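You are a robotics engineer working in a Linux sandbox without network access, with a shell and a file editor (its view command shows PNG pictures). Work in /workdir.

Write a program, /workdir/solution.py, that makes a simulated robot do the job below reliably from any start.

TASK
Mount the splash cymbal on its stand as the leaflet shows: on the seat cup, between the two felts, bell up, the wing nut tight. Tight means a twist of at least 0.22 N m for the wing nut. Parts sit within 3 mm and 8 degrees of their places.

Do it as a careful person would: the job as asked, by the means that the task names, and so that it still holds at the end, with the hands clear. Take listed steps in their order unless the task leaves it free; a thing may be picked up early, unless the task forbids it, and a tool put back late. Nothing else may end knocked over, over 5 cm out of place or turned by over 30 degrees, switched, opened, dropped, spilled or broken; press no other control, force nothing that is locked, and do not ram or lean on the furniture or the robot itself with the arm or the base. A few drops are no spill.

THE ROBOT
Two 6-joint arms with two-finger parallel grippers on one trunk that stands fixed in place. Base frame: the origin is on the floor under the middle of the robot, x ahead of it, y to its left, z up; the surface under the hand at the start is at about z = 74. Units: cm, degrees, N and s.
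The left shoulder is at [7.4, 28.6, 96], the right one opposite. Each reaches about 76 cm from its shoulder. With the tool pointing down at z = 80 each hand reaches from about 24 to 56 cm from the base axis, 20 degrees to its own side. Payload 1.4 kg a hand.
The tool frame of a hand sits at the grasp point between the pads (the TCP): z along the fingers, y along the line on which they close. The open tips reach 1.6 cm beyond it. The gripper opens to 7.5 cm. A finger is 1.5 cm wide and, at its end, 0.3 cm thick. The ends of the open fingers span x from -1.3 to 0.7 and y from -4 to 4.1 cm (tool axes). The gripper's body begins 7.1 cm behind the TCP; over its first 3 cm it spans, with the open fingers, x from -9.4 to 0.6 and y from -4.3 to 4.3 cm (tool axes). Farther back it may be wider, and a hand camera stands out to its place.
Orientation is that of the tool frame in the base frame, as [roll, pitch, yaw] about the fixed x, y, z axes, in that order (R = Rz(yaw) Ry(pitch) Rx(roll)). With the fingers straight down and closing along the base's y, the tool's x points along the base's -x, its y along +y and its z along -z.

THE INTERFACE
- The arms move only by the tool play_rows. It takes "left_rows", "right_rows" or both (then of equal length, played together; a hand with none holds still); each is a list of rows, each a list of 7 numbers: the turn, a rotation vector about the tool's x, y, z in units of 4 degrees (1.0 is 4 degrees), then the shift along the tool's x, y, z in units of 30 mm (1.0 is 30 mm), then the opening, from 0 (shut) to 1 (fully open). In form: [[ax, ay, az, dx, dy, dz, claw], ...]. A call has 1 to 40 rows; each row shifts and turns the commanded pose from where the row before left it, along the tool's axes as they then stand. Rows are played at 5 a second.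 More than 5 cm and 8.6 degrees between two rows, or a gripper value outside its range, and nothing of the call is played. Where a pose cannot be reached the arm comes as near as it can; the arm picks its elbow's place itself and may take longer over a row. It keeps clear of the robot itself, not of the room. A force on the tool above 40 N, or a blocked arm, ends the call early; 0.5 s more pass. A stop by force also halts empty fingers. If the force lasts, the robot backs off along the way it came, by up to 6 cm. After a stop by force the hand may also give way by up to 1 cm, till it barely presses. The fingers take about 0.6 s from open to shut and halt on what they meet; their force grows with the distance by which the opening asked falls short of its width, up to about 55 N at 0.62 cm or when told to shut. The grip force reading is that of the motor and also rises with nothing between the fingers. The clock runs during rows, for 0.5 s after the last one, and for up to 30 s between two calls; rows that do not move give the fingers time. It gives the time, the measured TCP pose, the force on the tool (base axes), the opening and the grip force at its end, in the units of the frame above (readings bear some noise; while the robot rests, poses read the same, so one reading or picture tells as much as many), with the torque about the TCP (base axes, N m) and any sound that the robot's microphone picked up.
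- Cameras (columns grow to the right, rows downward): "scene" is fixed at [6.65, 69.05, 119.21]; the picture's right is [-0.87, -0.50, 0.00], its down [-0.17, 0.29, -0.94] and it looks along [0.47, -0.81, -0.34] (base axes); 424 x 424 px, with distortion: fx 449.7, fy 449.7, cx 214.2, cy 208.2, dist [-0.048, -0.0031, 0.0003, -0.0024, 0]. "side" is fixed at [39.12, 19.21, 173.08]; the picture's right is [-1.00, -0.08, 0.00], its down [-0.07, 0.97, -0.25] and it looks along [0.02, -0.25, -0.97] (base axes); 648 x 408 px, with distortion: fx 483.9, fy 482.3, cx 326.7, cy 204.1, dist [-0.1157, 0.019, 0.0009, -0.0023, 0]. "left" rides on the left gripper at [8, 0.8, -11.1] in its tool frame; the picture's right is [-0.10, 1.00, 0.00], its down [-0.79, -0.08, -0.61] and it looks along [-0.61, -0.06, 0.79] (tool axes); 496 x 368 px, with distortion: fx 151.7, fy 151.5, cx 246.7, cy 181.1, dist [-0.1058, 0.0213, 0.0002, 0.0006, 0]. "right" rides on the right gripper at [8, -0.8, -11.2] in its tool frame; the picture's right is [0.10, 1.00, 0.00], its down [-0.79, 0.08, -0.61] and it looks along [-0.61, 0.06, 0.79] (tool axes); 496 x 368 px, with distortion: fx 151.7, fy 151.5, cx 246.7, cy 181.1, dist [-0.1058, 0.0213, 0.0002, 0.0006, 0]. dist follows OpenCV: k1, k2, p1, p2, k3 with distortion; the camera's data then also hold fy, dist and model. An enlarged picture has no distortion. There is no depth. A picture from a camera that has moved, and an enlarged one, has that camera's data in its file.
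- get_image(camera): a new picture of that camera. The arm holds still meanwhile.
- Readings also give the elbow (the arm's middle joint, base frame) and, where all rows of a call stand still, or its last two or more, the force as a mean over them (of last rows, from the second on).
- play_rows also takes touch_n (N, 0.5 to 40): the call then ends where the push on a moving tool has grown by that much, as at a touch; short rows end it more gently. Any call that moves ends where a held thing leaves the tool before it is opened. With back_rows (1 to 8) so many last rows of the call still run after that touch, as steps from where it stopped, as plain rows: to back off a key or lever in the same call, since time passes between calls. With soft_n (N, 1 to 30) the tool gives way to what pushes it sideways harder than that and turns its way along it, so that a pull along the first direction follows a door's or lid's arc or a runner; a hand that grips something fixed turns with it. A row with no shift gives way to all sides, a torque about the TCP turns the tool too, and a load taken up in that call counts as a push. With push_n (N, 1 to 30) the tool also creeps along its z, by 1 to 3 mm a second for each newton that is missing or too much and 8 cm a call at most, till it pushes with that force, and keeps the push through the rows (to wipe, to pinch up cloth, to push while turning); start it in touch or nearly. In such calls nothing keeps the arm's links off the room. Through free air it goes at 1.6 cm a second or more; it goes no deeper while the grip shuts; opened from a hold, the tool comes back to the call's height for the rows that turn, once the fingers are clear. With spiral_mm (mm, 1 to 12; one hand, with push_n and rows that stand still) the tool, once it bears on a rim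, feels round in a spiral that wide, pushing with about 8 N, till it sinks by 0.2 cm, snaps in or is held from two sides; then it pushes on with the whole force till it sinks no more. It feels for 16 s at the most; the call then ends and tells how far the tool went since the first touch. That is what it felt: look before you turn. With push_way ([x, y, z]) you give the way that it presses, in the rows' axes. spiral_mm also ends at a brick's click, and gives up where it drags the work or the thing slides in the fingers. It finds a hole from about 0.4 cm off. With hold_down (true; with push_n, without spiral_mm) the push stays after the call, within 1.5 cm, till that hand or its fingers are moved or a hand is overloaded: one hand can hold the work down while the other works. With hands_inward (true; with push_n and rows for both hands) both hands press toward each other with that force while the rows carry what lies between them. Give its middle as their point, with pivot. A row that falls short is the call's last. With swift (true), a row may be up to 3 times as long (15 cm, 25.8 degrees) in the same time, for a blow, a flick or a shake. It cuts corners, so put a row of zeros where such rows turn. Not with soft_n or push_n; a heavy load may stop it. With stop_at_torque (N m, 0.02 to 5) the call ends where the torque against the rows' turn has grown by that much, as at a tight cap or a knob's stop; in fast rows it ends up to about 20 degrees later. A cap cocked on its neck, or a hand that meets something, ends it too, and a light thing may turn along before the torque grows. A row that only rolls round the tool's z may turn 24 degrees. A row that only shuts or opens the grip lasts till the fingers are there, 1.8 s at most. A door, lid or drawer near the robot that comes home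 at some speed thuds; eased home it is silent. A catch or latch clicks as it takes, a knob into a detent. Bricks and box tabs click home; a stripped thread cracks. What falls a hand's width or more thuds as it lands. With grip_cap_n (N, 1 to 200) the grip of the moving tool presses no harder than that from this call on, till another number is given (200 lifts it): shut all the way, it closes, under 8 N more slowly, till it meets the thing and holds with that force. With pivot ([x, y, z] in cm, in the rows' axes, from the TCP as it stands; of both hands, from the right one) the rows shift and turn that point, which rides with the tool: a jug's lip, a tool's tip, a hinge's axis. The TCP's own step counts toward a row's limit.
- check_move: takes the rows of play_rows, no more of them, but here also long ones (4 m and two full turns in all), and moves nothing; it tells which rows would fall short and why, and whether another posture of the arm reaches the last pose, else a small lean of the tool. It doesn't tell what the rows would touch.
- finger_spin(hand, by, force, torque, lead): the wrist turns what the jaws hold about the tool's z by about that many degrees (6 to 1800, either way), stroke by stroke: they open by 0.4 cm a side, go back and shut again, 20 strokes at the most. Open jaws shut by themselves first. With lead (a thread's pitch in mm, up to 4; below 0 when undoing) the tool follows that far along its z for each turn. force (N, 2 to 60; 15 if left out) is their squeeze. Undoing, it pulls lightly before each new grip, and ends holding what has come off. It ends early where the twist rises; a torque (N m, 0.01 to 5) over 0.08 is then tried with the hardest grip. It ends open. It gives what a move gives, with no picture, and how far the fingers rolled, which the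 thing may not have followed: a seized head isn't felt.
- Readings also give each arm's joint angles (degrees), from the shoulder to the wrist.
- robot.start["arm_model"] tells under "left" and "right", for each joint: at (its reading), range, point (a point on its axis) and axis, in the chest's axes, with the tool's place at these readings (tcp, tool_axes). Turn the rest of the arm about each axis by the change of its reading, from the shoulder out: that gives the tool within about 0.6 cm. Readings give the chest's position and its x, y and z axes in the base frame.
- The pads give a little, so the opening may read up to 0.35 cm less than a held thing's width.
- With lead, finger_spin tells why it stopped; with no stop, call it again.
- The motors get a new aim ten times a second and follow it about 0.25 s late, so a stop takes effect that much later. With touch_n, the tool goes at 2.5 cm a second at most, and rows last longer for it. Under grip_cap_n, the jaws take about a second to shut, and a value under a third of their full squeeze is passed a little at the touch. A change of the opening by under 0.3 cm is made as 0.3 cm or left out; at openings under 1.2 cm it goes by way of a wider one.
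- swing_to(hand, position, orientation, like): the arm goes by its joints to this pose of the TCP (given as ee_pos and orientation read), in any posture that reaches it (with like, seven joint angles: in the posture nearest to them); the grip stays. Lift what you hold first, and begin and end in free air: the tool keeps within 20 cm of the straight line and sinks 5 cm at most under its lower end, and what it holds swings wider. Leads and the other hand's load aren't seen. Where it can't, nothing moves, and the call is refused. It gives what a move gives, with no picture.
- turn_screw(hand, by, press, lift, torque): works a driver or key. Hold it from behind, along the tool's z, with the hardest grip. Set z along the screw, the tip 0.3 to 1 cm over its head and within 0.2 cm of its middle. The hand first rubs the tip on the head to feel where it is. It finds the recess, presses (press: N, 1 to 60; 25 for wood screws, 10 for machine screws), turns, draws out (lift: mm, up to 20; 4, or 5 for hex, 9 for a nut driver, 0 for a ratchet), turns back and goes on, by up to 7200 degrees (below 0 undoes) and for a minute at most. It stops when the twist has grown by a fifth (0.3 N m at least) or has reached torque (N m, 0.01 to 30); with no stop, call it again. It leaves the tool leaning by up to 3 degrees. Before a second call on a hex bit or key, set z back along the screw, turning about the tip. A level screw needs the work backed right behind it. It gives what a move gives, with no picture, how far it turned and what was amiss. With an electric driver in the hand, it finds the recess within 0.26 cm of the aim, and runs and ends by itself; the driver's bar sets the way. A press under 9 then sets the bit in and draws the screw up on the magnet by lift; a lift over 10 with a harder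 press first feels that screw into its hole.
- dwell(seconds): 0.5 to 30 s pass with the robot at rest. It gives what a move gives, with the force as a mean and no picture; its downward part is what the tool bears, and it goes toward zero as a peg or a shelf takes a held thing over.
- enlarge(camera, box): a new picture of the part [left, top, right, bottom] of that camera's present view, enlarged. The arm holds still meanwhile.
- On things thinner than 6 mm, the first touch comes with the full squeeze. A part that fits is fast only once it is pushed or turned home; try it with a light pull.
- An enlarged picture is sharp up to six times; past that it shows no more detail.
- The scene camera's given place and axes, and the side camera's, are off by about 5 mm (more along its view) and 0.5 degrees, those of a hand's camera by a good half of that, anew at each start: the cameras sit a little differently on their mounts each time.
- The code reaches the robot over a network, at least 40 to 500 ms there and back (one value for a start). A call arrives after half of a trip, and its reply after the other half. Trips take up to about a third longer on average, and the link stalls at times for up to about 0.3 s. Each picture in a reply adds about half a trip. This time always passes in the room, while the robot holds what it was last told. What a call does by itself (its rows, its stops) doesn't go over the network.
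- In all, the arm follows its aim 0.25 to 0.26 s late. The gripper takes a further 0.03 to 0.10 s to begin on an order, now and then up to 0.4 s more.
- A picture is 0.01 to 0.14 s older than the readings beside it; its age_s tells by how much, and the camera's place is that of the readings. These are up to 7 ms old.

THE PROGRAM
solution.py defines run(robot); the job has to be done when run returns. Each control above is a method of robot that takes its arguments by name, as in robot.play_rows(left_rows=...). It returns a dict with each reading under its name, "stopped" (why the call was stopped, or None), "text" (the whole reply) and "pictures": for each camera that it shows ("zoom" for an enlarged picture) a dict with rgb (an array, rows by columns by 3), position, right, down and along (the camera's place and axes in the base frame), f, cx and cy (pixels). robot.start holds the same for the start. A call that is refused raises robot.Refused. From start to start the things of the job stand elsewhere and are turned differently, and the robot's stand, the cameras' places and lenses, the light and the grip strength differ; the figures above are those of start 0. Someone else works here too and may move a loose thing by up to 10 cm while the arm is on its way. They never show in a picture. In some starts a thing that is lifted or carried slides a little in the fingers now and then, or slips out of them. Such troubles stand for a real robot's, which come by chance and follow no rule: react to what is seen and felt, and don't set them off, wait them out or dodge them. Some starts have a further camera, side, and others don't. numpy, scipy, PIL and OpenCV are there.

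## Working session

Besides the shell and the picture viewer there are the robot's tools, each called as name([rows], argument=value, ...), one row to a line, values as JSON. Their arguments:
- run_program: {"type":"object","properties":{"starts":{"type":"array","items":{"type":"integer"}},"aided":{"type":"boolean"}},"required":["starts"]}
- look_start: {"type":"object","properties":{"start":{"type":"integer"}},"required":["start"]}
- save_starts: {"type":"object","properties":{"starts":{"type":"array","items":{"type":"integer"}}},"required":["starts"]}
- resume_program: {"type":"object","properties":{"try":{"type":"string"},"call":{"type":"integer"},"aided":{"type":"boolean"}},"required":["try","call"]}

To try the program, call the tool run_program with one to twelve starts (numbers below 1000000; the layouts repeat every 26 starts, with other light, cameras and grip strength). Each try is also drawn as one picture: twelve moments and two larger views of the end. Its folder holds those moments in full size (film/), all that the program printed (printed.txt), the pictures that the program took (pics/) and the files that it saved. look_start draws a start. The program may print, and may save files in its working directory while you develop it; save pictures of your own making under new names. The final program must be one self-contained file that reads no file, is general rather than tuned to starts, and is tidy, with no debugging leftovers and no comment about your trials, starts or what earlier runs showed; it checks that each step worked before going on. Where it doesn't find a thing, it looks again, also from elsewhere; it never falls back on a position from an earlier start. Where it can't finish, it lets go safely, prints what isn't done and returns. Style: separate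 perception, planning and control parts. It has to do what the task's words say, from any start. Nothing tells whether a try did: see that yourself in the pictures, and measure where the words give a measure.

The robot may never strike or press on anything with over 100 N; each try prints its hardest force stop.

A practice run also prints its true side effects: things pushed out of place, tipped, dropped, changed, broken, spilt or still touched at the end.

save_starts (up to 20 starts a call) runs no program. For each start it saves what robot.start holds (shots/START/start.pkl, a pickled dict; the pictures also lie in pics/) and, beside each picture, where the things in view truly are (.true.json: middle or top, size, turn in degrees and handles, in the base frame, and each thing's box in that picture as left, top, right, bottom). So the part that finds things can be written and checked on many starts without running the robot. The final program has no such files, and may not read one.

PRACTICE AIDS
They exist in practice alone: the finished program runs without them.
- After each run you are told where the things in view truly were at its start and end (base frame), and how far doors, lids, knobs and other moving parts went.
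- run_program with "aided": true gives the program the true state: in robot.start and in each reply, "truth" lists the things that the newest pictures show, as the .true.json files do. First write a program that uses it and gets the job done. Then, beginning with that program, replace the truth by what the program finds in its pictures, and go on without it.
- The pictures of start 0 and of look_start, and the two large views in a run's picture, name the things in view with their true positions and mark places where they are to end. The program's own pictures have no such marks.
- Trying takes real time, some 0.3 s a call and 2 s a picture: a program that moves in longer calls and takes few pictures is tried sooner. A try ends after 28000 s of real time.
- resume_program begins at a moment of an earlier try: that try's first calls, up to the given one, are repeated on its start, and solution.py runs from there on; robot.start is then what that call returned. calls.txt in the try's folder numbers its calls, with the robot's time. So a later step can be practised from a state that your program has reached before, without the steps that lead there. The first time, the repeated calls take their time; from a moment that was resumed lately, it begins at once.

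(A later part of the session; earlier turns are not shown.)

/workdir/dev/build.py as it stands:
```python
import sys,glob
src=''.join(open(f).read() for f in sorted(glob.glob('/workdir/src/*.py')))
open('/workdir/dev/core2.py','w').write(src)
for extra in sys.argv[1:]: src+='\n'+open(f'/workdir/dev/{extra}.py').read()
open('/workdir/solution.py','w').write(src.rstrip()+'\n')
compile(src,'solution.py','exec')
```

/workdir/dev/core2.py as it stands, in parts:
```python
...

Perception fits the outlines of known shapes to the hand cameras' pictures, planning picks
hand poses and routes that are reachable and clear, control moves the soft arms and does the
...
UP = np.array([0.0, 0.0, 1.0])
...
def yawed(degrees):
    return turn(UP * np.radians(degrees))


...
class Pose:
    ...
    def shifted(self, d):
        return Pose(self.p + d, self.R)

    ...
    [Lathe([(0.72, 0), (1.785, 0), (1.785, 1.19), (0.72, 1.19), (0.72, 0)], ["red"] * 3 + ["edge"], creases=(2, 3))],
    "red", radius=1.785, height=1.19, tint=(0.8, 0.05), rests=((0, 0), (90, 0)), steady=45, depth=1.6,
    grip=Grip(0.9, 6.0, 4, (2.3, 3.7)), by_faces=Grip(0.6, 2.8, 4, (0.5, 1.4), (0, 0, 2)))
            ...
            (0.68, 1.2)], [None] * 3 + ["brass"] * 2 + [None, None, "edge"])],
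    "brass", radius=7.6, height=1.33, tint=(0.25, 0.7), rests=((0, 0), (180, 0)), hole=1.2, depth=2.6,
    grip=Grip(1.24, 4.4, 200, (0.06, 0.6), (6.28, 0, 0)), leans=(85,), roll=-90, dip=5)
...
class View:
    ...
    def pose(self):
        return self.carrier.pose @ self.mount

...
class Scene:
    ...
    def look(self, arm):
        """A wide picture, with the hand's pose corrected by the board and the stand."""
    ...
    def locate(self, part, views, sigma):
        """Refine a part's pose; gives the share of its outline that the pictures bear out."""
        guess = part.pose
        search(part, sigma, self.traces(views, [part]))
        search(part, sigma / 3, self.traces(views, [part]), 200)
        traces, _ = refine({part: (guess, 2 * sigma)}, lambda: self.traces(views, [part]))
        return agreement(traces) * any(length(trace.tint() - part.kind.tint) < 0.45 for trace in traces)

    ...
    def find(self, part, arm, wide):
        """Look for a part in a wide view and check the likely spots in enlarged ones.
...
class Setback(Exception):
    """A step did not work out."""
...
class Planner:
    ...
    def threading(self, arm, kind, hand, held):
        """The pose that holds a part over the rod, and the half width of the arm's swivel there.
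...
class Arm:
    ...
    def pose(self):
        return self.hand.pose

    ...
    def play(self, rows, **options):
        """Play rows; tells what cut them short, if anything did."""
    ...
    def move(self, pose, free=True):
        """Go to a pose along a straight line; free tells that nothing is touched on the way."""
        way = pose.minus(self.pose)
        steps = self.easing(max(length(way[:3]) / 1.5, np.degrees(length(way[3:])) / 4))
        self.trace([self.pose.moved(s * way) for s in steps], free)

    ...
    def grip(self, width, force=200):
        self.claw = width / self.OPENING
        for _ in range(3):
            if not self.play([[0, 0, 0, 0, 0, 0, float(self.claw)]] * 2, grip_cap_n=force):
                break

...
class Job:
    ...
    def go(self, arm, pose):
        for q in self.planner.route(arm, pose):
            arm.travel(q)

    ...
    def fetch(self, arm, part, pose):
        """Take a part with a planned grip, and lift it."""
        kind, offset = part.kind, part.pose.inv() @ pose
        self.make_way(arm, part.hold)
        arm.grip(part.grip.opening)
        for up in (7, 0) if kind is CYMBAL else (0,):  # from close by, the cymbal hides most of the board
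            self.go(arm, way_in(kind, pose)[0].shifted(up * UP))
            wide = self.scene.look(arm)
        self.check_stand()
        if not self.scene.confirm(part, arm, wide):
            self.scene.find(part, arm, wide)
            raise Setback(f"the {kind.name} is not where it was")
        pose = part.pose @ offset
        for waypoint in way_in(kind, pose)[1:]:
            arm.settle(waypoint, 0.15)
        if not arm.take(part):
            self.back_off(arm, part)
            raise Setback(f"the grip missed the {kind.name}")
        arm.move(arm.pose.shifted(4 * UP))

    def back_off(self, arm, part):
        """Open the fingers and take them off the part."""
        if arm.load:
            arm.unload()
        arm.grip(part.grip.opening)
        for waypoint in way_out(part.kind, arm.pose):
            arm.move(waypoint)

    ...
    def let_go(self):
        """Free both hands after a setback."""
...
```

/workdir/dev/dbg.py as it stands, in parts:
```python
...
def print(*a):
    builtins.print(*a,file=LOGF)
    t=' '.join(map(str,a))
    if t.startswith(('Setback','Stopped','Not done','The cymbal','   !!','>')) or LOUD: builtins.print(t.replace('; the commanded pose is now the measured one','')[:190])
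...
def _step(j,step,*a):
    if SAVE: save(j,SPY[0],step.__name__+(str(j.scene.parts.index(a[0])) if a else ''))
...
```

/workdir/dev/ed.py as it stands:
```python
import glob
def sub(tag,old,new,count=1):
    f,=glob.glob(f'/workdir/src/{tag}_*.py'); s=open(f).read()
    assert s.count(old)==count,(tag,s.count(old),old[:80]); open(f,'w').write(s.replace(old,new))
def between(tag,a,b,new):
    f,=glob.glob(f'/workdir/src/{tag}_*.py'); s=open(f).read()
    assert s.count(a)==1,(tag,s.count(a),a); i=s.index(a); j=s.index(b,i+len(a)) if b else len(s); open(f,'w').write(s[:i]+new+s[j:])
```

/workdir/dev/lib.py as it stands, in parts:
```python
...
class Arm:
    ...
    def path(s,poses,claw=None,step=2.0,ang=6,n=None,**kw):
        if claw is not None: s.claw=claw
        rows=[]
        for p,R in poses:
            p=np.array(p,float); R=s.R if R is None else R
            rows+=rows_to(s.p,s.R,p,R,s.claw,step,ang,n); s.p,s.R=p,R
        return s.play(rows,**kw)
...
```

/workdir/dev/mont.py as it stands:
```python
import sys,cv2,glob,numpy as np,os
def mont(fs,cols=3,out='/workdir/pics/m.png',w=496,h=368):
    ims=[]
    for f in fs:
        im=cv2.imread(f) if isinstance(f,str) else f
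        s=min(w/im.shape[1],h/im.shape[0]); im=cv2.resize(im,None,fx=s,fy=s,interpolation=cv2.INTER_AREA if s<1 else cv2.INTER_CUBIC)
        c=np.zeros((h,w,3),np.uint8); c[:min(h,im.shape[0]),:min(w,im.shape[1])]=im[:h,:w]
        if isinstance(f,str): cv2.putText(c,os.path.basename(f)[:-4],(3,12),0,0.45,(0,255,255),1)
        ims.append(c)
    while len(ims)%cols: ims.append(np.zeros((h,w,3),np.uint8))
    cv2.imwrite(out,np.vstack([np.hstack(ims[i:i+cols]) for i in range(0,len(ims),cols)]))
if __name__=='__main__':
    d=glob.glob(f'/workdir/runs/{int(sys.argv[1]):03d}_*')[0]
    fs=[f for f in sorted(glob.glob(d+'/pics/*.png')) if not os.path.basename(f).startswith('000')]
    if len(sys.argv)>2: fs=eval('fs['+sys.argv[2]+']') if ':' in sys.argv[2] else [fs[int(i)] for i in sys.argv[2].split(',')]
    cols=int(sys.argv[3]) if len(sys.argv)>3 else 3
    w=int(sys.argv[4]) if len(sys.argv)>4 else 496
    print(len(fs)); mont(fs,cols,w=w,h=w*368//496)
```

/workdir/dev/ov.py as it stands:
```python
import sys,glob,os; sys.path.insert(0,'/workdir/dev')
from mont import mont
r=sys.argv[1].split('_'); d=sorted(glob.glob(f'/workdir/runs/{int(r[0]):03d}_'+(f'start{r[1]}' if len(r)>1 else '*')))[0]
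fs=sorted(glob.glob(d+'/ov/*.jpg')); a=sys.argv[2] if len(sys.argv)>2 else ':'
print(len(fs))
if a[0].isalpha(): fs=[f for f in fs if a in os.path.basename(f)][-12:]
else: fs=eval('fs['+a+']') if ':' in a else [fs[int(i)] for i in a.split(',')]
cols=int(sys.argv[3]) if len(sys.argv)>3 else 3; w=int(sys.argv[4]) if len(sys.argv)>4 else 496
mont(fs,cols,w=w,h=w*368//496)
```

```bash
cd /workdir; for s in 8 10 12 34 36 38; do echo == $s; grep -E "find|take|confirm|down|lifted" runs/030_start$s/log.txt | cut -c1-170; done
```

```text
== 8
#7 find cymbal l True 0.99 [0.35 0.76] [45.63 20.05 80.37] t1 y2 | truth [45.0, 20.0, 80.4] y-90.0 t0
#8 find stand r True 0.88 [0.02 0.03] [45.57  2.24 75.7 ] t0 y0 | truth [45.0, 2.0, 83.3] y-90.0 t0
#9 find seat cup r True 0.91 [0.06 0.07] [ 41.68 -10.5   76.69] t0 y3 | truth [41.3, -10.6, 76.7] y149.0 t0
#10 find felt r True 0.96 [0.62 0.08] [ 49.43 -19.    75.5 ] t1 y-1 | truth [49.0, -19.0, 75.5] y-90.0 t0
#11 find felt r True 0.98 [0.52 0.05] [ 50.53 -10.42  75.49] t1 y-1 | truth [50.0, -10.5, 75.5] y-90.0 t0
#15 find wing nut r True 0.82 [0.04 0.09] [ 41.4  -21.08  75.6 ] t91 y-123 | truth [40.9, -21.1, 75.8] y-122.0 t90
#20 confirm wing nut r az4 l1 True 0.81 [-0.3  -0.02  0.31] t90 [array([0.01, 0.04], dtype=float32)]
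#23 take True w 1.37 F [0.6, 0.5, 1.2] off [ 0.08 -0.03 -0.1 ]
#26 lifted 1.37 | truth [40.9, -21.2, 79.6] y-123.0 t90
#34 down az61 l60 1.37 [ 41.64 -20.51  76.55] t30 | truth [41.4, -20.5, 76.5] y145.0 t31 [-1.3, 0.1, 0.7]
#38 find wing nut r True 0.83 [-0.    0.02] [ 41.26 -21.22  76.11] t1 y140 | truth [40.8, -21.3, 76.1] y140.0 t0
== 10
#7 find cymbal l True 0.99 [0.33 0.73] [45.73 14.92 80.38] t1 y-2 | truth [45.0, 15.0, 80.4] y-90.0 t0
#8 find stand r True 0.92 [0.02 0.03] [45.62 -3.02 75.7 ] t0 y0 | truth [45.0, -3.0, 83.3] y-90.0 t0
#9 find seat cup r True 0.99 [0.03 0.05] [ 40.82 -15.6   76.71] t1 y3 | truth [40.5, -15.5, 76.7] y-90.0 t0
#10 find felt r True 0.95 [0.62 0.05] [ 50.51 -15.66  75.49] t1 y1 | truth [50.0, -15.5, 75.5] y-90.0 t0
#11 find felt r True 0.95 [0.54 0.06] [ 49.37 -24.2   75.49] t1 y-0 | truth [49.0, -24.0, 75.5] y-90.0 t0
#15 find wing nut r True 0.82 [0.03 0.05] [ 40.77 -23.52  75.85] t88 y113 | truth [40.5, -23.4, 75.8] y112.0 t90
#20 confirm wing nut r az72 l2 True 0.74 [-0.02 -0.01  0.04] t88 [array([0.03, 0.05], dtype=float32)]
#25 take True w 1.39 F [-0.9, 0.5, -0.3] off [-0.04  0.05 -0.11]
#28 lifted 1.39 | truth [40.6, -23.6, 79.8] y113.0 t89
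#36 down az53 l60 1.39 [ 40.72 -23.69  76.51] t30 | truth [40.5, -23.6, 76.4] y154.0 t30 [-1.4, 0.6, 2.2]
#44 find wing nut r False 0.47 [0.23 0.33] [ 40.72 -23.69  76.51] t30 y144 | truth [39.9, -24.5, 76.1] y157.0 t0
#52 find wing nut r True 0.78 [0.01 0.04] [ 40.14 -24.65  76.08] t0 y155 | truth [39.9, -24.5, 76.1] y157.0 t0
== 12
#7 find cymbal l True 0.84 [0.35 0.71] [46.09 25.01 80.38] t2 y3 | truth [45.0, 25.0, 80.4] y-90.0 t0
#8 find stand r True 0.83 [0.05 0.02] [45.85  7.31 75.7 ] t0 y0 | truth [45.0, 7.0, 83.3] y-90.0 t0
#9 find seat cup r True 0.96 [0.09 0.05] [41.01 -5.32 76.69] t1 y3 | truth [40.5, -5.5, 76.7] y-90.0 t0
#10 find felt r True 0.99 [0.46 0.04] [50.97 -7.01 75.49] t1 y1 | truth [50.3, -7.1, 75.5] y-150.0 t0
#11 find felt r True 0.98 [0.59 0.05] [ 49.56 -13.95  75.49] t1 y2 | truth [49.0, -14.0, 75.5] y-90.0 t0
#15 find wing nut r True 0.87 [0.05 0.01] [ 43.18 -15.02  75.89] t89 y-29 | truth [42.8, -15.2, 75.8] y-29.0 t90
#20 confirm wing nut r az-167 l1 True 0.72 [ 0.12 -0.09  0.03] t90 [array([0.07, 0.09], dtype=float32)]
#23 take True w 1.39 F [0.6, 0.0, 1.8] off [ 0.    0.07 -0.11]
#26 lifted 1.39 | truth [42.9, -15.4, 79.5] y-29.0 t90
#38 down az-16 l60 1.39 [ 42.05 -15.18  76.55] t30 | truth [41.7, -15.3, 76.6] y71.0 t30 [0.5, -0.3, 0.5]
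#42 find wing nut r True 0.84 [ 0.04 -0.01] [ 41.29 -14.88  76.03] t1 y58 | truth [40.8, -15.0, 76.1] y58.0 t0
== 34
#7 find cymbal l True 0.99 [0.32 0.76] [45.63 20.05 80.38] t1 y-6 | truth [45.0, 20.0, 80.4] y-90.0 t0
#8 find stand r True 0.89 [0.08 0.07] [45.61  2.22 75.7 ] t0 y0 | truth [45.0, 2.0, 83.3] y-90.0 t0
#9 find seat cup r True 0.85 [0.11 0.14] [ 41.7  -10.51  76.69] t0 y4 | truth [41.3, -10.6, 76.7] y149.0 t0
#10 find felt r True 0.97 [0.6  0.09] [ 50.57 -10.45  75.49] t1 y2 | truth [50.0, -10.5, 75.5] y-90.0 t0
#11 find felt r True 0.94 [0.73 0.12] [ 49.45 -19.02  75.49] t1 y1 | truth [49.0, -19.0, 75.5] y-90.0 t0
#15 find wing nut r True 0.88 [0.07 0.06] [ 41.38 -21.09  75.63] t91 y-123 | truth [40.9, -21.1, 75.8] y-122.0 t90
#20 confirm wing nut r az10 l1 True 0.81 [-0.22  0.1  -0.01] t91 [array([0.08, 0.07], dtype=float32)]
#26 take True w 1.36 F [-0.2, -0.5, -0.3] off [0.01 0.12 0.06]
#29 lifted 1.36 | truth [41.1, -21.1, 79.7] y-122.0 t90
#40 down az57 l60 1.36 [ 41.66 -20.47  76.47] t30 | truth [41.4, -20.5, 76.4] y156.0 t29 [-1.0, 0.1, 2.4]
#44 find wing nut r True 0.82 [0.06 0.06] [ 41.4  -21.48  76.14] t1 y160 | truth [40.9, -21.5, 76.1] y161.0 t0
== 36
#7 find cymbal l True 0.99 [0.4  0.78] [45.71 14.85 80.38] t1 y-0 | truth [45.0, 15.0, 80.4] y-90.0 t0
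#8 find stand r True 0.90 [0.08 0.07] [45.55 -3.05 75.7 ] t0 y0 | truth [45.0, -3.0, 83.3] y-90.0 t0
#9 find seat cup r True 0.95 [0.08 0.11] [ 40.8  -15.63  76.69] t0 y-2 | truth [40.5, -15.5, 76.7] y-90.0 t0
#10 find felt r True 0.97 [0.58 0.11] [ 49.27 -24.27  75.49] t1 y-1 | truth [49.0, -24.0, 75.5] y-90.0 t0
#11 find felt r True 0.96 [0.6 0.1] [ 50.42 -15.73  75.49] t0 y1 | truth [50.0, -15.5, 75.5] y-90.0 t0
#15 find wing nut r True 0.39 [0.09 0.08] [ 40.61 -23.56  76.03] t86 y113 | truth [40.5, -23.4, 75.8] y112.0 t90
#20 confirm wing nut r az62 l5 True 0.71 [-0.09  0.05  0.05] t90 [array([0.09, 0.09], dtype=float32)]
#24 take True w 1.39 F [-0.7, -0.6, 2.3] off [ 0.02  0.07 -0.03]
#27 lifted 1.39 | truth [40.5, -23.6, 79.9] y112.0 t90
#35 down az54 l60 1.39 [ 41.46 -23.7   76.56] t30 | truth [41.5, -23.5, 76.4] y157.0 t30 [-1.2, -0.8, 1.4]
#39 find wing nut r True 0.83 [0.05 0.07] [ 41.33 -24.47  76.11] t1 y159 | truth [41.1, -24.3, 76.1] y160.0 t0
== 38
#7 find cymbal l True 0.98 [0.34 0.78] [45.87 24.78 80.38] t1 y-5 | truth [45.0, 25.0, 80.4] y-90.0 t0
#8 find stand r True 0.80 [0.06 0.07] [45.69  7.02 75.7 ] t0 y0 | truth [45.0, 7.0, 83.3] y-90.0 t0
#9 find seat cup r True 0.94 [0.08 0.11] [40.88 -5.59 76.69] t1 y-0 | truth [40.5, -5.5, 76.7] y-90.0 t0
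#10 find felt r True 0.95 [0.6 0.1] [ 49.44 -14.24  75.48] t1 y-1 | truth [49.0, -14.0, 75.5] y-90.0 t0
#11 find felt r True 0.95 [0.45 0.1 ] [50.85 -7.27 75.5 ] t1 y2 | truth [50.3, -7.1, 75.5] y-150.0 t0
#15 find wing nut r True 0.37 [0.02 0.04] [ 43.28 -15.27  75.64] t91 y-29 | truth [42.8, -15.2, 75.8] y-29.0 t90
#20 confirm wing nut r az37 l1 False 0.00 [-0.35 -0.22 -0.09] t91 [array([0.03, 0.04], dtype=float32)]
#21 find wing nut r True 0.78 [0.12 0.19] [ 37.47 -13.27  75.81] t91 y-38 | truth [37.2, -13.1, 75.8] y-37.0 t90
#26 confirm wing nut r az-38 l18 True 0.79 [ 0.14 -0.01 -0.02] t93 [array([0.08, 0.14], dtype=float32)]
#31 take True w 1.36 F [1.0, 1.4, -0.6] off [0.02 0.08 0.03]
#34 lifted 1.36 | truth [37.4, -13.0, 79.8] y-35.0 t92
#45 down az-19 l60 1.36 [ 38.83 -13.35  76.43] t30 | truth [38.5, -13.1, 76.4] y72.0 t29 [-0.4, -1.2, 2.7]
#53 find wing nut r False 0.12 [0.2  0.38] [ 38.83 -13.35  76.43] t30 y71 | truth [37.5, -12.8, 76.1] y73.0 t0
#62 find wing nut r True 0.77 [0.04 0.09] [ 37.7  -13.03  76.1 ] t1 y72 | truth [37.5, -12.8, 76.1] y73.0 t0
```

```bash
cd /workdir; cat > /tmp/e.py <<'EOF'
import sys; sys.path.insert(0,'dev')
from ed import *
sub('b','tint=(0.8, 0.05)','tint=(0.65, 0.07)')
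sub('b','tint=(0.25, 0.7)','tint=(0.33, 0.72)')
sub('d','part.kind.tint) < 0.45','part.kind.tint) < 0.38')
sub('g','''        self.back_off(arm, part)
        self.scene.find(part, arm, self.scene.look(arm))''','''        self.back_off(arm, part)
        arm.move(arm.pose.shifted(4 * UP))
        self.scene.find(part, arm, self.scene.look(arm))''')
EOF
python3 /tmp/e.py; cat > dev/x_drop.py <<'EOF'

# own test drops: the fingers are opened on purpose between the pick place and the rod
DROPS=globals().get('DROPS',{0:2,1:2,3:3,4:3})
_thread=Job.thread; DR=[None]; LEFT=dict(DROPS)
def _thread2(self,arm,part):
    i=self.scene.parts.index(part)
    if DR[0] is None: DR[0]=np.random.default_rng(int(abs(arm.robot.start['right_ee_pos'][0]*1000+arm.robot.start['pictures']['left']['f']*100))+globals().get('SEED',0))
    if LEFT.get(i,0)>0:
        LEFT[i]-=1; rg=DR[0]; r=rg.uniform(*globals().get('RANGE',(0.3,8))); H=self.planner.threading(arm,part.kind,arm.pose,part.pose)[0]
        d=yawed((-95 if arm.side=='right' and i!=2 else 90)+rg.uniform(-35,35)*(i!=2 or .3))[:,0]*r
        self.go(arm,H.shifted(d+rg.uniform(0,1.5)*UP)); self.scene.look(arm); arm.play([[0,0,0,0,0,0,part.grip.opening/7.5]]*5); arm.claw=part.grip.opening/7.5
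        part.known=False; self.budget=0; print(f'> DROP {part.kind.name} r {r:.1f} from',part.middle); raise Setback('test drop')
    return _thread(self,arm,part)
Job.thread=_thread2
def _persevere(self,step,*a):
    self.budget=0; _step(self,step,*a)
    while True:
        try: self.let_go(); return step(*a)
        except Setback as e:
            print(f'Setback: {e}.'); self.budget+=1
            if self.budget>=6: raise
Job.persevere=_persevere
EOF
python3 dev/build.py dbg x_short x_drop
```

```text
(no output)
```

run_program(starts=[1,3,5,7], aided=true)

```text
start 1: the program ran to its end; ended at 270 s after 199 calls; force stops 0; side effects: none; picture: runs/031_start1/film.png
truly, at the start (base frame, cm): seat cup middle [45.5, -15.5, 76.7], turned -90.0 degrees; cymbal felt middle [55.1, -17.3, 75.5], turned 28.0 degrees; splash cymbal middle [50.0, 15.0, 80.4], turned -90.0 degrees; cymbal felt middle [54.0, -24.0, 75.5], turned -90.0 degrees; wing nut middle [45.0, -24.0, 76.1], turned -65.0 degrees; cymbal stand middle [50.0, -3.0, 83.3], turned -90.0 degrees; grey parts board middle [50.0, -3.0, 77.8], turned -90.0 degrees
truly, at the end (base frame, cm): seat cup middle [50.6, -2.8, 88.9], turned 20.0 degrees; cymbal felt middle [50.4, -6.7, 77.1], turned 34.0 degrees; splash cymbal middle [50.1, 15.0, 80.4], turned -90.0 degrees; cymbal felt middle [54.0, -24.0, 75.5], turned -90.0 degrees; wing nut middle [45.0, -24.0, 76.1], turned -65.0 degrees; address label middle [46.3, 64.0, 81.5], turned -90.0 degrees; label feeder middle [50.6, 64.0, 77.7], turned -90.0 degrees
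   !! 25 ['heard: thud']
> DROP seat cup r 4.0 from [49.85 -6.91 95.94]
Setback: test drop.
> lost seat cup at [49.85 -6.91 95.94] w 4.41 from [ 46.2  -15.67  76.68] stand [50.58 -3.06] now [48.5, -10.7, 76.7] yaw-32.0 tilt0
   !! 54 ['heard: thud']
> DROP seat cup r 6.5 from [51.32 -9.3  97.16]
Setback: test drop.
> lost seat cup at [51.32 -9.3  97.16] w 4.41 from [ 49.15 -10.75  76.71] stand [50.54 -3.1 ] now [50.1, -14.4, 76.1] yaw46.0 tilt114
   !! 156 ['heard: thud']
> DROP felt r 4.0 from [49.31 -7.05 96.18]
Setback: test drop.
> lost felt at [49.31 -7.05 96.18] w 6.0 from [ 55.98 -17.33  75.48] stand [50.54 -3.11] now [48.9, -7.1, 77.0] yaw30.0 tilt10 [54.0, -24.0, 75.5] yaw-90.0 tilt0
Setback: the grip missed the felt.
Setback: the felt is not where it was.
Setback: the felt cannot be gripped.
Setback: the felt cannot be gripped.
Setback: the felt cannot be gripped.
Stopped: the felt cannot be gripped.
Not done: the felt is not mounted, the cymbal is not mounted, the felt is not mounted, the wing nut is not mounted, the wing nut is not tight.

start 3: the program ran to its end; ended at 649 s after 534 calls; force stops 0; side effects: none; picture: runs/031_start3/film.png
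truly, at the start (base frame, cm): seat cup middle [41.7, -10.3, 76.7], turned -16.0 degrees; cymbal felt middle [50.0, -10.5, 75.5], turned -90.0 degrees; splash cymbal middle [45.0, 20.0, 80.4], turned -90.0 degrees; cymbal felt middle [49.0, -19.0, 75.5], turned -90.0 degrees; wing nut middle [40.0, -19.0, 76.1], turned -65.0 degrees; cymbal stand middle [45.0, 2.0, 83.3], turned -90.0 degrees; grey parts board middle [45.0, 2.0, 77.8], turned -90.0 degrees
truly, at the end (base frame, cm): seat cup middle [45.0, 2.0, 88.9], turned 60.0 degrees; cymbal felt middle [45.1, 2.0, 88.6], turned -32.0 degrees; splash cymbal middle [45.0, 2.0, 88.7], turned -105.0 degrees; cymbal felt middle [45.0, 1.9, 90.0], turned 132.0 degrees; wing nut middle [44.2, -5.9, 75.8], turned -17.0 degrees; address label middle [41.3, 69.0, 81.5], turned -90.0 degrees; label feeder middle [45.6, 69.0, 77.7], turned -90.0 degrees; cymbal stand middle [45.0, 2.0, 83.3], turned -90.0 degrees
76.7] yaw52.0 tilt0
   !! 140 ['heard: thud']
> DROP felt r 5.1 from [46.77 -2.55 96.01]
Setback: test drop.
> lost felt at [46.77 -2.55 96.01] w 5.98 from [51.03 -9.78 75.49] stand [45.49  2.42] now [46.6, -4.0, 76.5] yaw-79.0 tilt39 [49.0, -19.0, 75.5] yaw-90.0 tilt0
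   !! 169 ['heard: thud']
> DROP felt r 6.4 from [48.56 -3.1  94.81]
Setback: test drop.
> lost felt at [48.56 -3.1  94.81] w 6.04 from [47.24 -3.46 76.43] stand [45.46  2.43] now [48.9, -7.7, 75.5] yaw17.0 tilt180 [49.0, -19.0, 75.5] yaw-90.0 tilt0
   !! 192 ['stopped in row 7 (right hand): the held thing left the tool']
Setback: the felt left the fingers.
> lost felt at [50.74 -6.54 89.21] w 1.67 from [49.63 -7.18 75.5 ] stand [45.46  2.42] now [49.6, -7.4, 75.5] yaw7.0 tilt180 [49.0, -19.0, 75.5] yaw-90.0 tilt0
   !! 218 ['stopped in row 7 (right hand): the held thing left the tool']
Setback: the felt left the fingers.
> lost felt at [50.16 -6.76 79.5 ] w 1.94 from [50.32 -6.78 75.48] stand [45.46  2.43] now [49.4, -7.5, 75.5] yaw13.0 tilt180 [49.0, -19.0, 75.5] yaw-90.0 tilt0
> DROP felt r 5.0 from [44.71 -2.3  94.32]
Setback: test drop.
> lost felt at [44.71 -2.3  94.32] w 6.05 from [ 50.24 -18.4   75.49] stand [45.47  2.44] now [45.1, 1.9, 88.6] yaw-28.0 tilt180 [44.1, -2.8, 89.1] yaw-67.0 tilt7
   !! 389 ['heard: thud']
> DROP felt r 8.0 from [42.3  -5.04 96.08]
Setback: test drop.
> lost felt at [42.3  -5.04 96.08] w 5.98 from [44.55 -2.15 89.26] stand [45.46  2.38] now [45.1, 2.0, 88.6] yaw-32.0 tilt180 [40.5, -7.4, 75.5] yaw-144.0 tilt0
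> DROP felt r 2.2 from [46.54  0.57 95.01]
Setback: test drop.
> lost felt at [46.54  0.57 95.01] w 6.0 from [41.18 -7.11 75.49] stand [45.44  2.39] now [45.1, 2.0, 88.6] yaw-32.0 tilt180 [46.2, -0.2, 89.8] yaw-164.0 tilt21
> DROP wing nut r 3.7 from [46.74 -1.42 96.2 ]
Setback: test drop.
> lost wing nut at [46.74 -1.42 96.2 ] w 6.48 from [ 41.13 -18.66  76.08] stand [45.44  2.35] now [47.3, -3.3, 89.6] yaw12.0 tilt7
   !! 518 ['heard: thud']
> DROP wing nut r 7.5 from [44.25 -5.08 95.96]
Setback: test drop.
> lost wing nut at [44.25 -5.08 95.96] w 6.48 from [48.   -2.69 89.5 ] stand [45.44  2.37] now [44.2, -5.9, 75.8] yaw-17.0 tilt90
Setback: the wing nut cannot be stood up.
Setback: the wing nut cannot be stood up.
Setback: the wing nut cannot be stood up.
Setback: the wing nut cannot be stood up.
Setback: the wing nut cannot be stood up.
Stopped: the wing nut cannot be stood up.
Not done: the wing nut is not mounted, the wing nut is not tight.

start 5: the program ran to its end; ended at 685 s after 494 calls; force stops 0; side effects: none; picture: runs/031_start5/film.png
truly, at the start (base frame, cm): seat cup middle [35.5, -5.5, 76.7], turned -90.0 degrees; cymbal felt middle [45.0, -5.5, 75.5], turned -90.0 degrees; splash cymbal middle [40.0, 25.0, 80.4], turned -90.0 degrees; cymbal felt middle [42.5, -11.6, 75.5], turned -135.0 degrees; wing nut middle [35.0, -14.0, 76.1], turned -65.0 degrees; cymbal stand middle [40.0, 7.0, 83.3], turned -90.0 degrees; grey parts board middle [40.0, 7.0, 77.8], turned -90.0 degrees; leaflet middle [69.8, 8.9, 87.3], turned -87.0 degrees
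truly, at the end (base frame, cm): seat cup middle [40.0, 7.0, 88.9], turned -111.0 degrees; cymbal felt middle [40.0, 7.0, 88.6], turned -24.0 degrees; splash cymbal middle [40.1, 7.0, 88.7], turned -121.0 degrees; cymbal felt middle [40.0, 7.0, 90.0], turned 155.0 degrees; wing nut middle [40.6, -8.8, 75.8], turned -24.0 degrees; cymbal stand middle [40.0, 7.0, 83.3], turned -90.0 degrees; grey parts board middle [40.0, 7.0, 77.8], turned -90.0 degrees; address label middle [36.3, 74.0, 81.5], turned -90.0 degrees
om [35.99 -5.44 76.7 ] stand [40.66  7.09] now [35.6, -3.5, 76.7] yaw-125.0 tilt0
   !! 51 ['heard: thud']
> DROP seat cup r 6.4 from [43.15  1.69 96.53]
Setback: test drop.
> lost seat cup at [43.15  1.69 96.53] w 4.4 from [36.1  -3.47 76.71] stand [40.66  6.89] now [42.8, -8.8, 77.3] yaw-117.0 tilt28
   !! 132 ['heard: thud']
> DROP felt r 3.6 from [39.16  3.62 95.58]
Setback: test drop.
> lost felt at [39.16  3.62 95.58] w 6.02 from [45.62 -5.49 75.49] stand [40.63  6.91] now [37.9, -1.0, 75.5] yaw-19.0 tilt180 [42.6, -12.1, 75.5] yaw-136.0 tilt0
   !! 156 ['stopped in row 8 (right hand): the held thing left the tool']
Setback: the felt left the fingers.
> lost felt at [37.67 -6.95 89.39] w 0.0 from [38.41 -1.04 75.5 ] stand [40.63  6.89] now [38.4, -5.2, 75.5] yaw-30.0 tilt180 [42.6, -12.1, 75.5] yaw-136.0 tilt0
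   !! 289 ['stopped in row 7 (right hand): the held thing left the tool']
Setback: the felt left the fingers.
> lost felt at [ 43.23 -12.39  79.65] w 2.35 from [ 43.05 -11.62  75.49] stand [40.63  6.9 ] now [40.1, 7.0, 88.6] yaw-24.0 tilt180 [42.9, -12.5, 75.5] yaw-139.0 tilt0
> DROP felt r 5.0 from [41.66  1.86 94.48]
Setback: test drop.
> lost felt at [41.66  1.86 94.48] w 5.97 from [ 43.34 -12.73  75.46] stand [40.6   6.86] now [40.1, 7.0, 88.6] yaw-24.0 tilt180 [41.1, 1.8, 89.0] yaw-124.0 tilt7
> DROP felt r 2.6 from [38.72  4.9  94.79]
Setback: test drop.
> lost felt at [38.72  4.9  94.79] w 6.02 from [41.87  1.96 88.89] stand [40.61  6.85] now [40.1, 7.0, 88.6] yaw-24.0 tilt180 [37.9, 4.8, 89.6] yaw-158.0 tilt18
> DROP felt r 6.2 from [42.21  0.97 95.37]
Setback: test drop.
> lost felt at [42.21  0.97 95.37] w 5.94 from [38.33  4.88 89.77] stand [40.63  6.83] now [40.1, 7.0, 88.6] yaw-24.0 tilt180 [41.4, 0.8, 88.9] yaw-175.0 tilt7
> DROP wing nut r 6.1 from [38.33  1.08 95.44]
Setback: test drop.
> lost wing nut at [38.33  1.08 95.44] w 6.48 from [ 35.44 -13.99  76.08] stand [40.6   6.83] now [46.9, -4.9, 75.8] yaw-139.0 tilt90
   !! 474 ['stopped in row 7 (right hand): the held thing left the tool']
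Setback: the wing nut left the fingers.
> lost wing nut at [44.31 -9.48 84.78] w 0.0 from [47.48 -5.09 75.81] stand [40.62  6.91] now [40.6, -8.8, 75.8] yaw-24.0 tilt125
Setback: the wing nut cannot be stood up.
Setback: the wing nut cannot be stood up.
Setback: the wing nut cannot be stood up.
Setback: the wing nut cannot be stood up.
Stopped: the wing nut cannot be stood up.
Not done: the wing nut is not mounted, the wing nut is not tight.

start 7: the program ran to its end; ended at 874 s after 521 calls; force stops 0; side effects: none; picture: runs/031_start7/film.png
truly, at the start (base frame, cm): seat cup middle [41.4, -6.7, 76.7], turned 14.0 degrees; cymbal felt middle [50.0, -5.5, 75.5], turned -90.0 degrees; splash cymbal middle [45.0, 25.0, 80.4], turned -90.0 degrees; cymbal felt middle [50.8, -12.1, 75.5], turned -4.0 degrees; wing nut middle [40.0, -14.0, 76.1], turned -65.0 degrees; cymbal stand middle [45.0, 7.0, 83.3], turned -90.0 degrees; grey parts board middle [45.0, 7.0, 77.8], turned -90.0 degrees
truly, at the end (base frame, cm): seat cup middle [45.0, 7.0, 88.9], turned -51.0 degrees; cymbal felt middle [45.0, 6.9, 88.6], turned -129.0 degrees; splash cymbal middle [45.1, 7.0, 88.7], turned -110.0 degrees; cymbal felt middle [45.0, 6.9, 90.0], turned 9.0 degrees; wing nut middle [48.9, -6.3, 76.1], turned 92.0 degrees; cymbal stand middle [45.0, 7.0, 83.3], turned -90.0 degrees; grey parts board middle [45.0, 7.0, 77.8], turned -90.0 degrees; address label middle [41.3, 74.0, 81.5], turned -90.0 degrees
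   !! 25 ['heard: thud']
> DROP seat cup r 7.2 from [41.42  1.58 96.06]
Setback: test drop.
> lost seat cup at [41.42  1.58 96.06] w 4.4 from [41.88 -6.55 76.69] stand [45.59  7.18] now [40.2, 0.5, 77.2] yaw22.0 tilt21
Setback: the seat cup is not where it was.
   !! 70 ['heard: thud, thud']
> DROP seat cup r 2.6 from [44.57  4.7  97.3 ]
Setback: test drop.
> lost seat cup at [44.57  4.7  97.3 ] w 4.4 from [40.69  0.77 77.22] stand [45.59  7.04] now [42.4, -0.1, 77.3] yaw-40.0 tilt26
   !! 154 ['heard: thud']
> DROP felt r 4.1 from [45.03  3.03 95.47]
Setback: test drop.
> lost felt at [45.03  3.03 95.47] w 5.96 from [50.67 -5.32 75.49] stand [45.56  7.04] now [44.7, 3.0, 77.0] yaw-98.0 tilt10 [50.8, -12.1, 75.5] yaw-4.0 tilt0
   !! 182 ['heard: thud']
> DROP felt r 3.7 from [43.21  4.31 95.01]
Setback: test drop.
> lost felt at [43.21  4.31 95.01] w 5.98 from [45.19  3.03 77.16] stand [45.58  7.04] now [42.2, 3.4, 77.0] yaw-144.0 tilt10 [50.8, -12.1, 75.5] yaw-4.0 tilt0
> DROP felt r 1.8 from [46.21  5.39 95.67]
Setback: test drop.
> lost felt at [46.21  5.39 95.67] w 5.98 from [ 51.41 -11.99  75.49] stand [45.59  7.06] now [45.1, 6.9, 88.6] yaw-127.0 tilt0 [45.5, 0.6, 88.9] yaw-1.0 tilt173
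> DROP felt r 1.6 from [44.51  5.79 95.02]
Setback: test drop.
> lost felt at [44.51  5.79 95.02] w 5.98 from [46.02  0.61 88.91] stand [45.57  6.99] now [45.1, 6.9, 88.6] yaw-127.0 tilt0 [44.0, 5.0, 90.2] yaw3.0 tilt143
> DROP felt r 2.1 from [45.23  4.92 96.05]
Setback: test drop.
> lost felt at [45.23  4.92 96.05] w 5.95 from [44.71  4.66 89.98] stand [45.57  6.97] now [45.1, 6.9, 88.6] yaw-127.0 tilt0 [45.6, 0.9, 88.9] yaw11.0 tilt7
> DROP wing nut r 2.3 from [45.39  4.5  96.55]
Setback: test drop.
> lost wing nut at [45.39  4.5  96.55] w 6.5 from [ 40.42 -13.86  76.07] stand [45.58  6.97] now [45.3, 1.1, 89.2] yaw24.0 tilt132
Setback: the wing nut cannot be stood up.
Setback: the wing nut cannot be stood up.
Setback: the wing nut cannot be stood up.
Setback: the wing nut cannot be stood up.
Setback: the wing nut cannot be stood up.
Stopped: the wing nut cannot be stood up.
Not done: the wing nut is not mounted, the wing nut is not tight.
```

```bash
cd /workdir; sed -n '/DROP felt/,$p' runs/031_start1/log.txt | cut -c1-200 | head -30; for s in 3 5 7; do echo == $s; sed -n '/DROP wing/,$p' runs/031_start$s/log.txt | grep -v "cannot be" | cut -c1-200; done
```

```text
> DROP felt r 4.0 from [49.31 -7.05 96.18]
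Setback: test drop.
> lost felt at [49.31 -7.05 96.18] w 6.0 from [ 55.98 -17.33  75.48] stand [50.54 -3.11] now [48.9, -7.1, 77.0] yaw30.0 tilt10 [54.0, -24.0, 75.5] yaw-90.0 tilt0
#167 gauge felt False 0.10 rod 0.88 hole [-0.    0.   -3.81] t0.0 y32 d [0. 0. 0.] | truth [48.9, -7.1, 77.0] y30.0 t10 tint [0.04 0.14] [0.12 0.26]
#171 find felt r True 0.86 [ 0.65 -0.02] [49.46 -7.2  77.03] t11 y-4 | truth [48.9, -7.1, 77.0] y30.0 t10
#176 confirm felt r az48 l41 True 0.80 [-0.08  0.01  0.03] t9 [array([ 0.43, -0.04], dtype=float32)]
#185 take False w 0.0 F [-12.6, -8.7, 17.7] off [2.6  0.19 0.65]
Setback: the grip missed the felt.
#192 confirm felt r az75 l37 False 0.13 [0.31 0.04 0.27] t8 [array([-0.07, -0.07], dtype=float32)]
#196 find felt r True 0.00 [0.13 0.29] [55.62  4.2  75.74] t27 y-178 | truth [50.5, -6.0, 78.3] y30.0 t34
Setback: the felt is not where it was.
Setback: the felt cannot be gripped.
Setback: the felt cannot be gripped.
Setback: the felt cannot be gripped.
Stopped: the felt cannot be gripped.
saved 196 withdraw
Not done: the felt is not mounted, the cymbal is not mounted, the felt is not mounted, the wing nut is not mounted, the wing nut is not tight.
#198 end 269.9
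== 3
> DROP wing nut r 3.7 from [46.74 -1.42 96.2 ]
Setback: test drop.
> lost wing nut at [46.74 -1.42 96.2 ] w 6.48 from [ 41.13 -18.66  76.08] stand [45.44  2.35] now [47.3, -3.3, 89.6] yaw12.0 tilt7
#500 gauge wing nut True 0.42 rod 0.86 hole [ 0.29 -0.18 -2.29] t11.1 y-71 d [ 0.27 -0.19 -2.29] | truth [47.3, -3.3, 89.6] y12.0 t7 tint [0.37 0.15] [0.23 0.09]
#504 find wing nut r True 0.85 [0.29 0.35] [48.   -2.69 89.5 ] t4 y13 | truth [47.3, -3.3, 89.6] y12.0 t7
#509 confirm wing nut r az103 l38 True 0.79 [-0.18 -0.1   0.21] t6 [array([0.19, 0.2 ], dtype=float32)]
#514 take True w 4.47 F [2.1, 0.2, 0.5] off [-0.02 -0.02 -0.01]
   !! 518 ['heard: thud']
> DROP wing nut r 7.5 from [44.25 -5.08 95.96]
Setback: test drop.
> lost wing nut at [44.25 -5.08 95.96] w 6.48 from [48.   -2.69 89.5 ] stand [45.44  2.37] now [44.2, -5.9, 75.8] yaw-17.0 tilt90
#529 gauge wing nut False 0.31 rod 0.91 hole [-0.    0.01  0.  ] t0.0 y4 d [0. 0. 0.] | truth [44.2, -5.9, 75.8] y-17.0 t90 tint [0.36 0.22] [0.41 0.07]
#531 find wing nut r True 0.73 [0.1  0.15] [44.89 -5.48 75.81] t89 y165 | truth [44.2, -5.9, 75.8] y-17.0 t90
saved 531 withdraw
Not done: the wing nut is not mounted, the wing nut is not tight.
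#533 end 648.6
== 5
> DROP wing nut r 6.1 from [38.33  1.08 95.44]
Setback: test drop.
> lost wing nut at [38.33  1.08 95.44] w 6.48 from [ 35.44 -13.99  76.08] stand [40.6   6.83] now [46.9, -4.9, 75.8] yaw-139.0 tilt90
#458 gauge wing nut False 0.32 rod 0.91 hole [ 0.01 -0.    0.  ] t0.0 y-176 d [0. 0. 0.] | truth [46.9, -4.9, 75.8] y-139.0 t90 tint [0.47 0.17] [0.46 0.06]
#460 find wing nut r True 0.69 [0.1  0.11] [47.48 -5.09 75.81] t90 y41 | truth [46.9, -4.9, 75.8] y-139.0 t90
#465 confirm wing nut r az37 l3 True 0.73 [ 0.05  0.07 -0.1 ] t91 [array([0.09, 0.11], dtype=float32)]
#469 take True w 1.38 F [-0.2, 0.5, 0.6] off [-0.07 -0.03 -0.04]
#472 lifted 1.38 | truth [46.9, -4.9, 79.6] y-139.0 t90
   !! 474 ['stopped in row 7 (right hand): the held thing left the tool; the commanded pose is now the measured one']
Setback: the wing nut left the fingers.
> lost wing nut at [44.31 -9.48 84.78] w 0.0 from [47.48 -5.09 75.81] stand [40.62  6.91] now [40.6, -8.8, 75.8] yaw-24.0 tilt125
#485 gauge wing nut False 0.25 rod 0.91 hole [ 0.04  0.07 -1.  ] t0.0 y40 d [0. 0. 0.] | truth [40.6, -8.8, 75.8] y-24.0 t125 tint [0.21 0.39] [0.21 0.34]
#491 find wing nut r True 0.32 [0.22 0.38] [41.54 -8.76 74.86] t119 y-25 | truth [40.6, -8.8, 75.8] y-24.0 t125
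saved 491 withdraw
Not done: the wing nut is not mounted, the wing nut is not tight.
#493 end 685.0
== 7
> DROP wing nut r 2.3 from [45.39  4.5  96.55]
Setback: test drop.
> lost wing nut at [45.39  4.5  96.55] w 6.5 from [ 40.42 -13.86  76.07] stand [45.58  6.97] now [45.3, 1.1, 89.2] yaw24.0 tilt132
#467 gauge wing nut True 0.36 rod 0.91 hole [-0.2  -0.29 -2.03] t6.7 y-118 d [-0.22 -0.28 -2.03] | truth [45.3, 1.1, 89.2] y24.0 t132 tint [0.41 0.12] [0.34 0.14]
#473 find wing nut r False 0.27 [0.2 0.4] [45.46  6.78 90.94] t7 y-118 | truth [45.3, 1.1, 89.2] y24.0 t132
#479 find wing nut l False 0.31 [0.29 0.36] [45.46  6.78 90.94] t7 y-118 | truth [45.3, 1.1, 89.2] y24.0 t132
#486 find wing nut l True 0.92 [0.31 0.46] [45.69  1.22 89.45] t133 y24 | truth [45.3, 1.1, 89.2] y24.0 t132
#491 confirm wing nut r az83 l47 True 0.75 [ 0.1  -0.19 -0.17] t133 [array([0.06, 0.11], dtype=float32)]
#495 take True w 1.36 F [0.6, -0.5, 0.6] off [ 0.12 -0.12  0.16]
#498 lifted 1.36 | truth [45.1, 1.0, 92.8] y24.0 t133
#508 down az19 l60 1.36 [50.03 -5.72 76.46] t30 | truth [49.8, -6.0, 76.4] y92.0 t30 [-1.2, -1.3, 1.6]
#517 find wing nut r True 0.31 [0.02 0.09] [43.67 14.39 77.18] t114 y36 | truth [48.9, -6.3, 76.1] y92.0 t0
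saved 517 withdraw
Not done: the wing nut is not mounted, the wing nut is not tight.
#520 end 874.3
```

```bash
cd /workdir; python3 dev/ov.py 31_1 -10: 5 396
```

```text
38
```

View /workdir/pics/m.png

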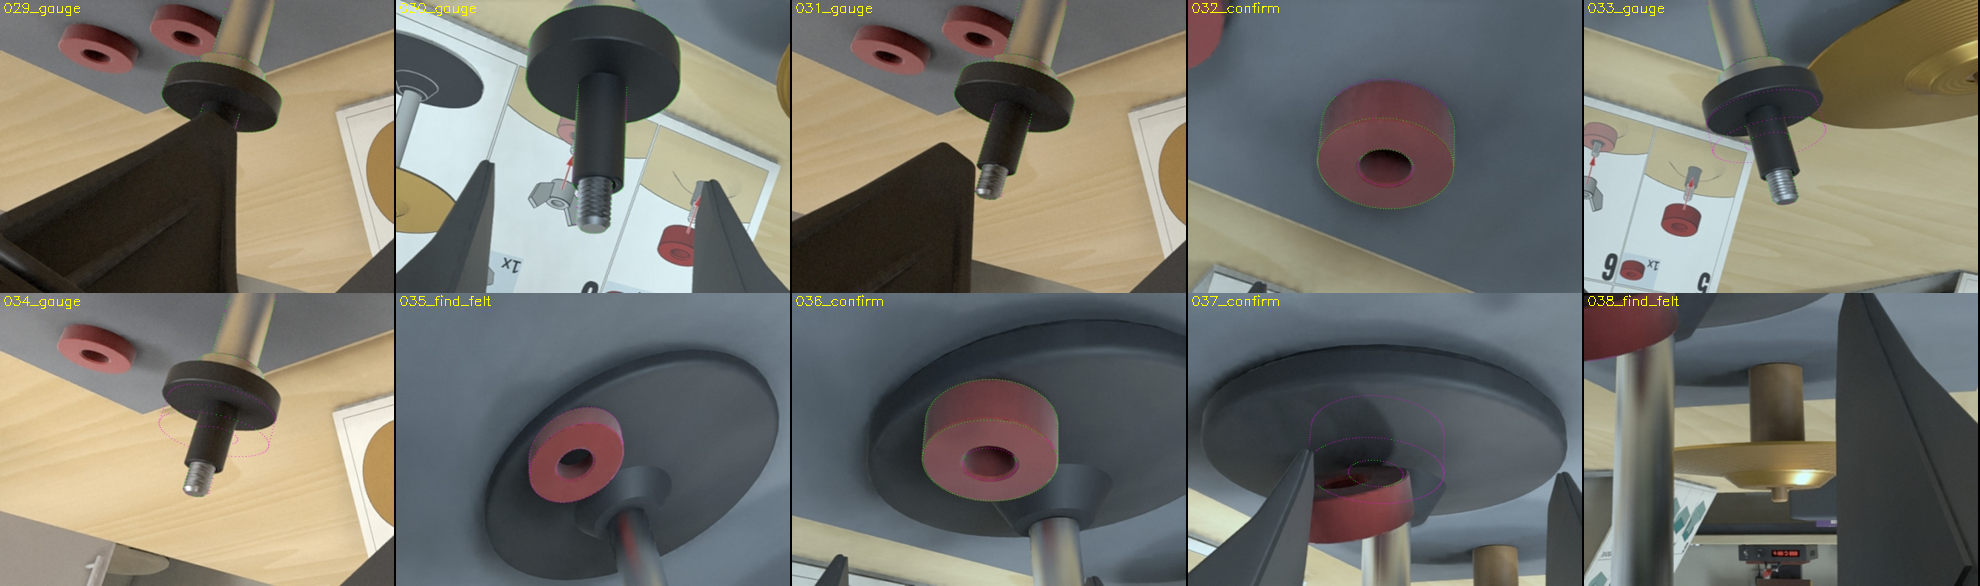

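```bash
cd /workdir; ls runs/031_start1/film runs/031_start1/pics | tail -32 | tr '\n' ' '; sed -n '172,190p' runs/031_start1/calls.txt | cut -c1-200; cat dev/mont.py
```

```text
193_right.json 193_right.png 194_left.json 194_left.png 195_zoom.json 195_zoom.png 196_zoom.json 196_zoom.png 197_right.json 197_right.png 198_zoom.json 198_zoom.png 199_zoom.json 199_zoom.png 200_zoom.json 200_zoom.png 205_right.json 205_right.png 206_zoom.json 206_zoom.png 223_right.json 223_right.png 224_zoom.json 224_zoom.png 225_zoom.json 225_zoom.png 226_zoom.json 226_zoom.png 227_zoom.json 227_zoom.png 228_zoom.json 228_zoom.png 172 220.7 s play_rows
173 221.7 s play_rows
174 225.4 s play_rows
175 225.5 s get_image
176 225.7 s enlarge
177 227.4 s play_rows
178 228.9 s play_rows
179 230.3 s play_rows
180 231.7 s play_rows
181 233.3 s play_rows
182 235.0 s play_rows
183 236.6 s play_rows
184 238.3 s play_rows
185 243.3 s play_rows
186 244.7 s play_rows
187 246.4 s play_rows
188 249.1 s play_rows
189 250.1 s play_rows
190 252.9 s play_rows
import sys,cv2,glob,numpy as np,os
def mont(fs,cols=3,out='/workdir/pics/m.png',w=496,h=368):
    ims=[]
    for f in fs:
        im=cv2.imread(f) if isinstance(f,str) else f
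        s=min(w/im.shape[1],h/im.shape[0]); im=cv2.resize(im,None,fx=s,fy=s,interpolation=cv2.INTER_AREA if s<1 else cv2.INTER_CUBIC)
        c=np.zeros((h,w,3),np.uint8); c[:min(h,im.shape[0]),:min(w,im.shape[1])]=im[:h,:w]
        if isinstance(f,str): cv2.putText(c,os.path.basename(f)[:-4],(3,12),0,0.45,(0,255,255),1)
        ims.append(c)
    while len(ims)%cols: ims.append(np.zeros((h,w,3),np.uint8))
    cv2.imwrite(out,np.vstack([np.hstack(ims[i:i+cols]) for i in range(0,len(ims),cols)]))
if __name__=='__main__':
    d=glob.glob(f'/workdir/runs/{int(sys.argv[1]):03d}_*')[0]
    fs=[f for f in sorted(glob.glob(d+'/pics/*.png')) if not os.path.basename(f).startswith('000')]
    if len(sys.argv)>2: fs=eval('fs['+sys.argv[2]+']') if ':' in sys.argv[2] else [fs[int(i)] for i in sys.argv[2].split(',')]
    cols=int(sys.argv[3]) if len(sys.argv)>3 else 3
    w=int(sys.argv[4]) if len(sys.argv)>4 else 496
    print(len(fs)); mont(fs,cols,w=w,h=w*368//496)
```

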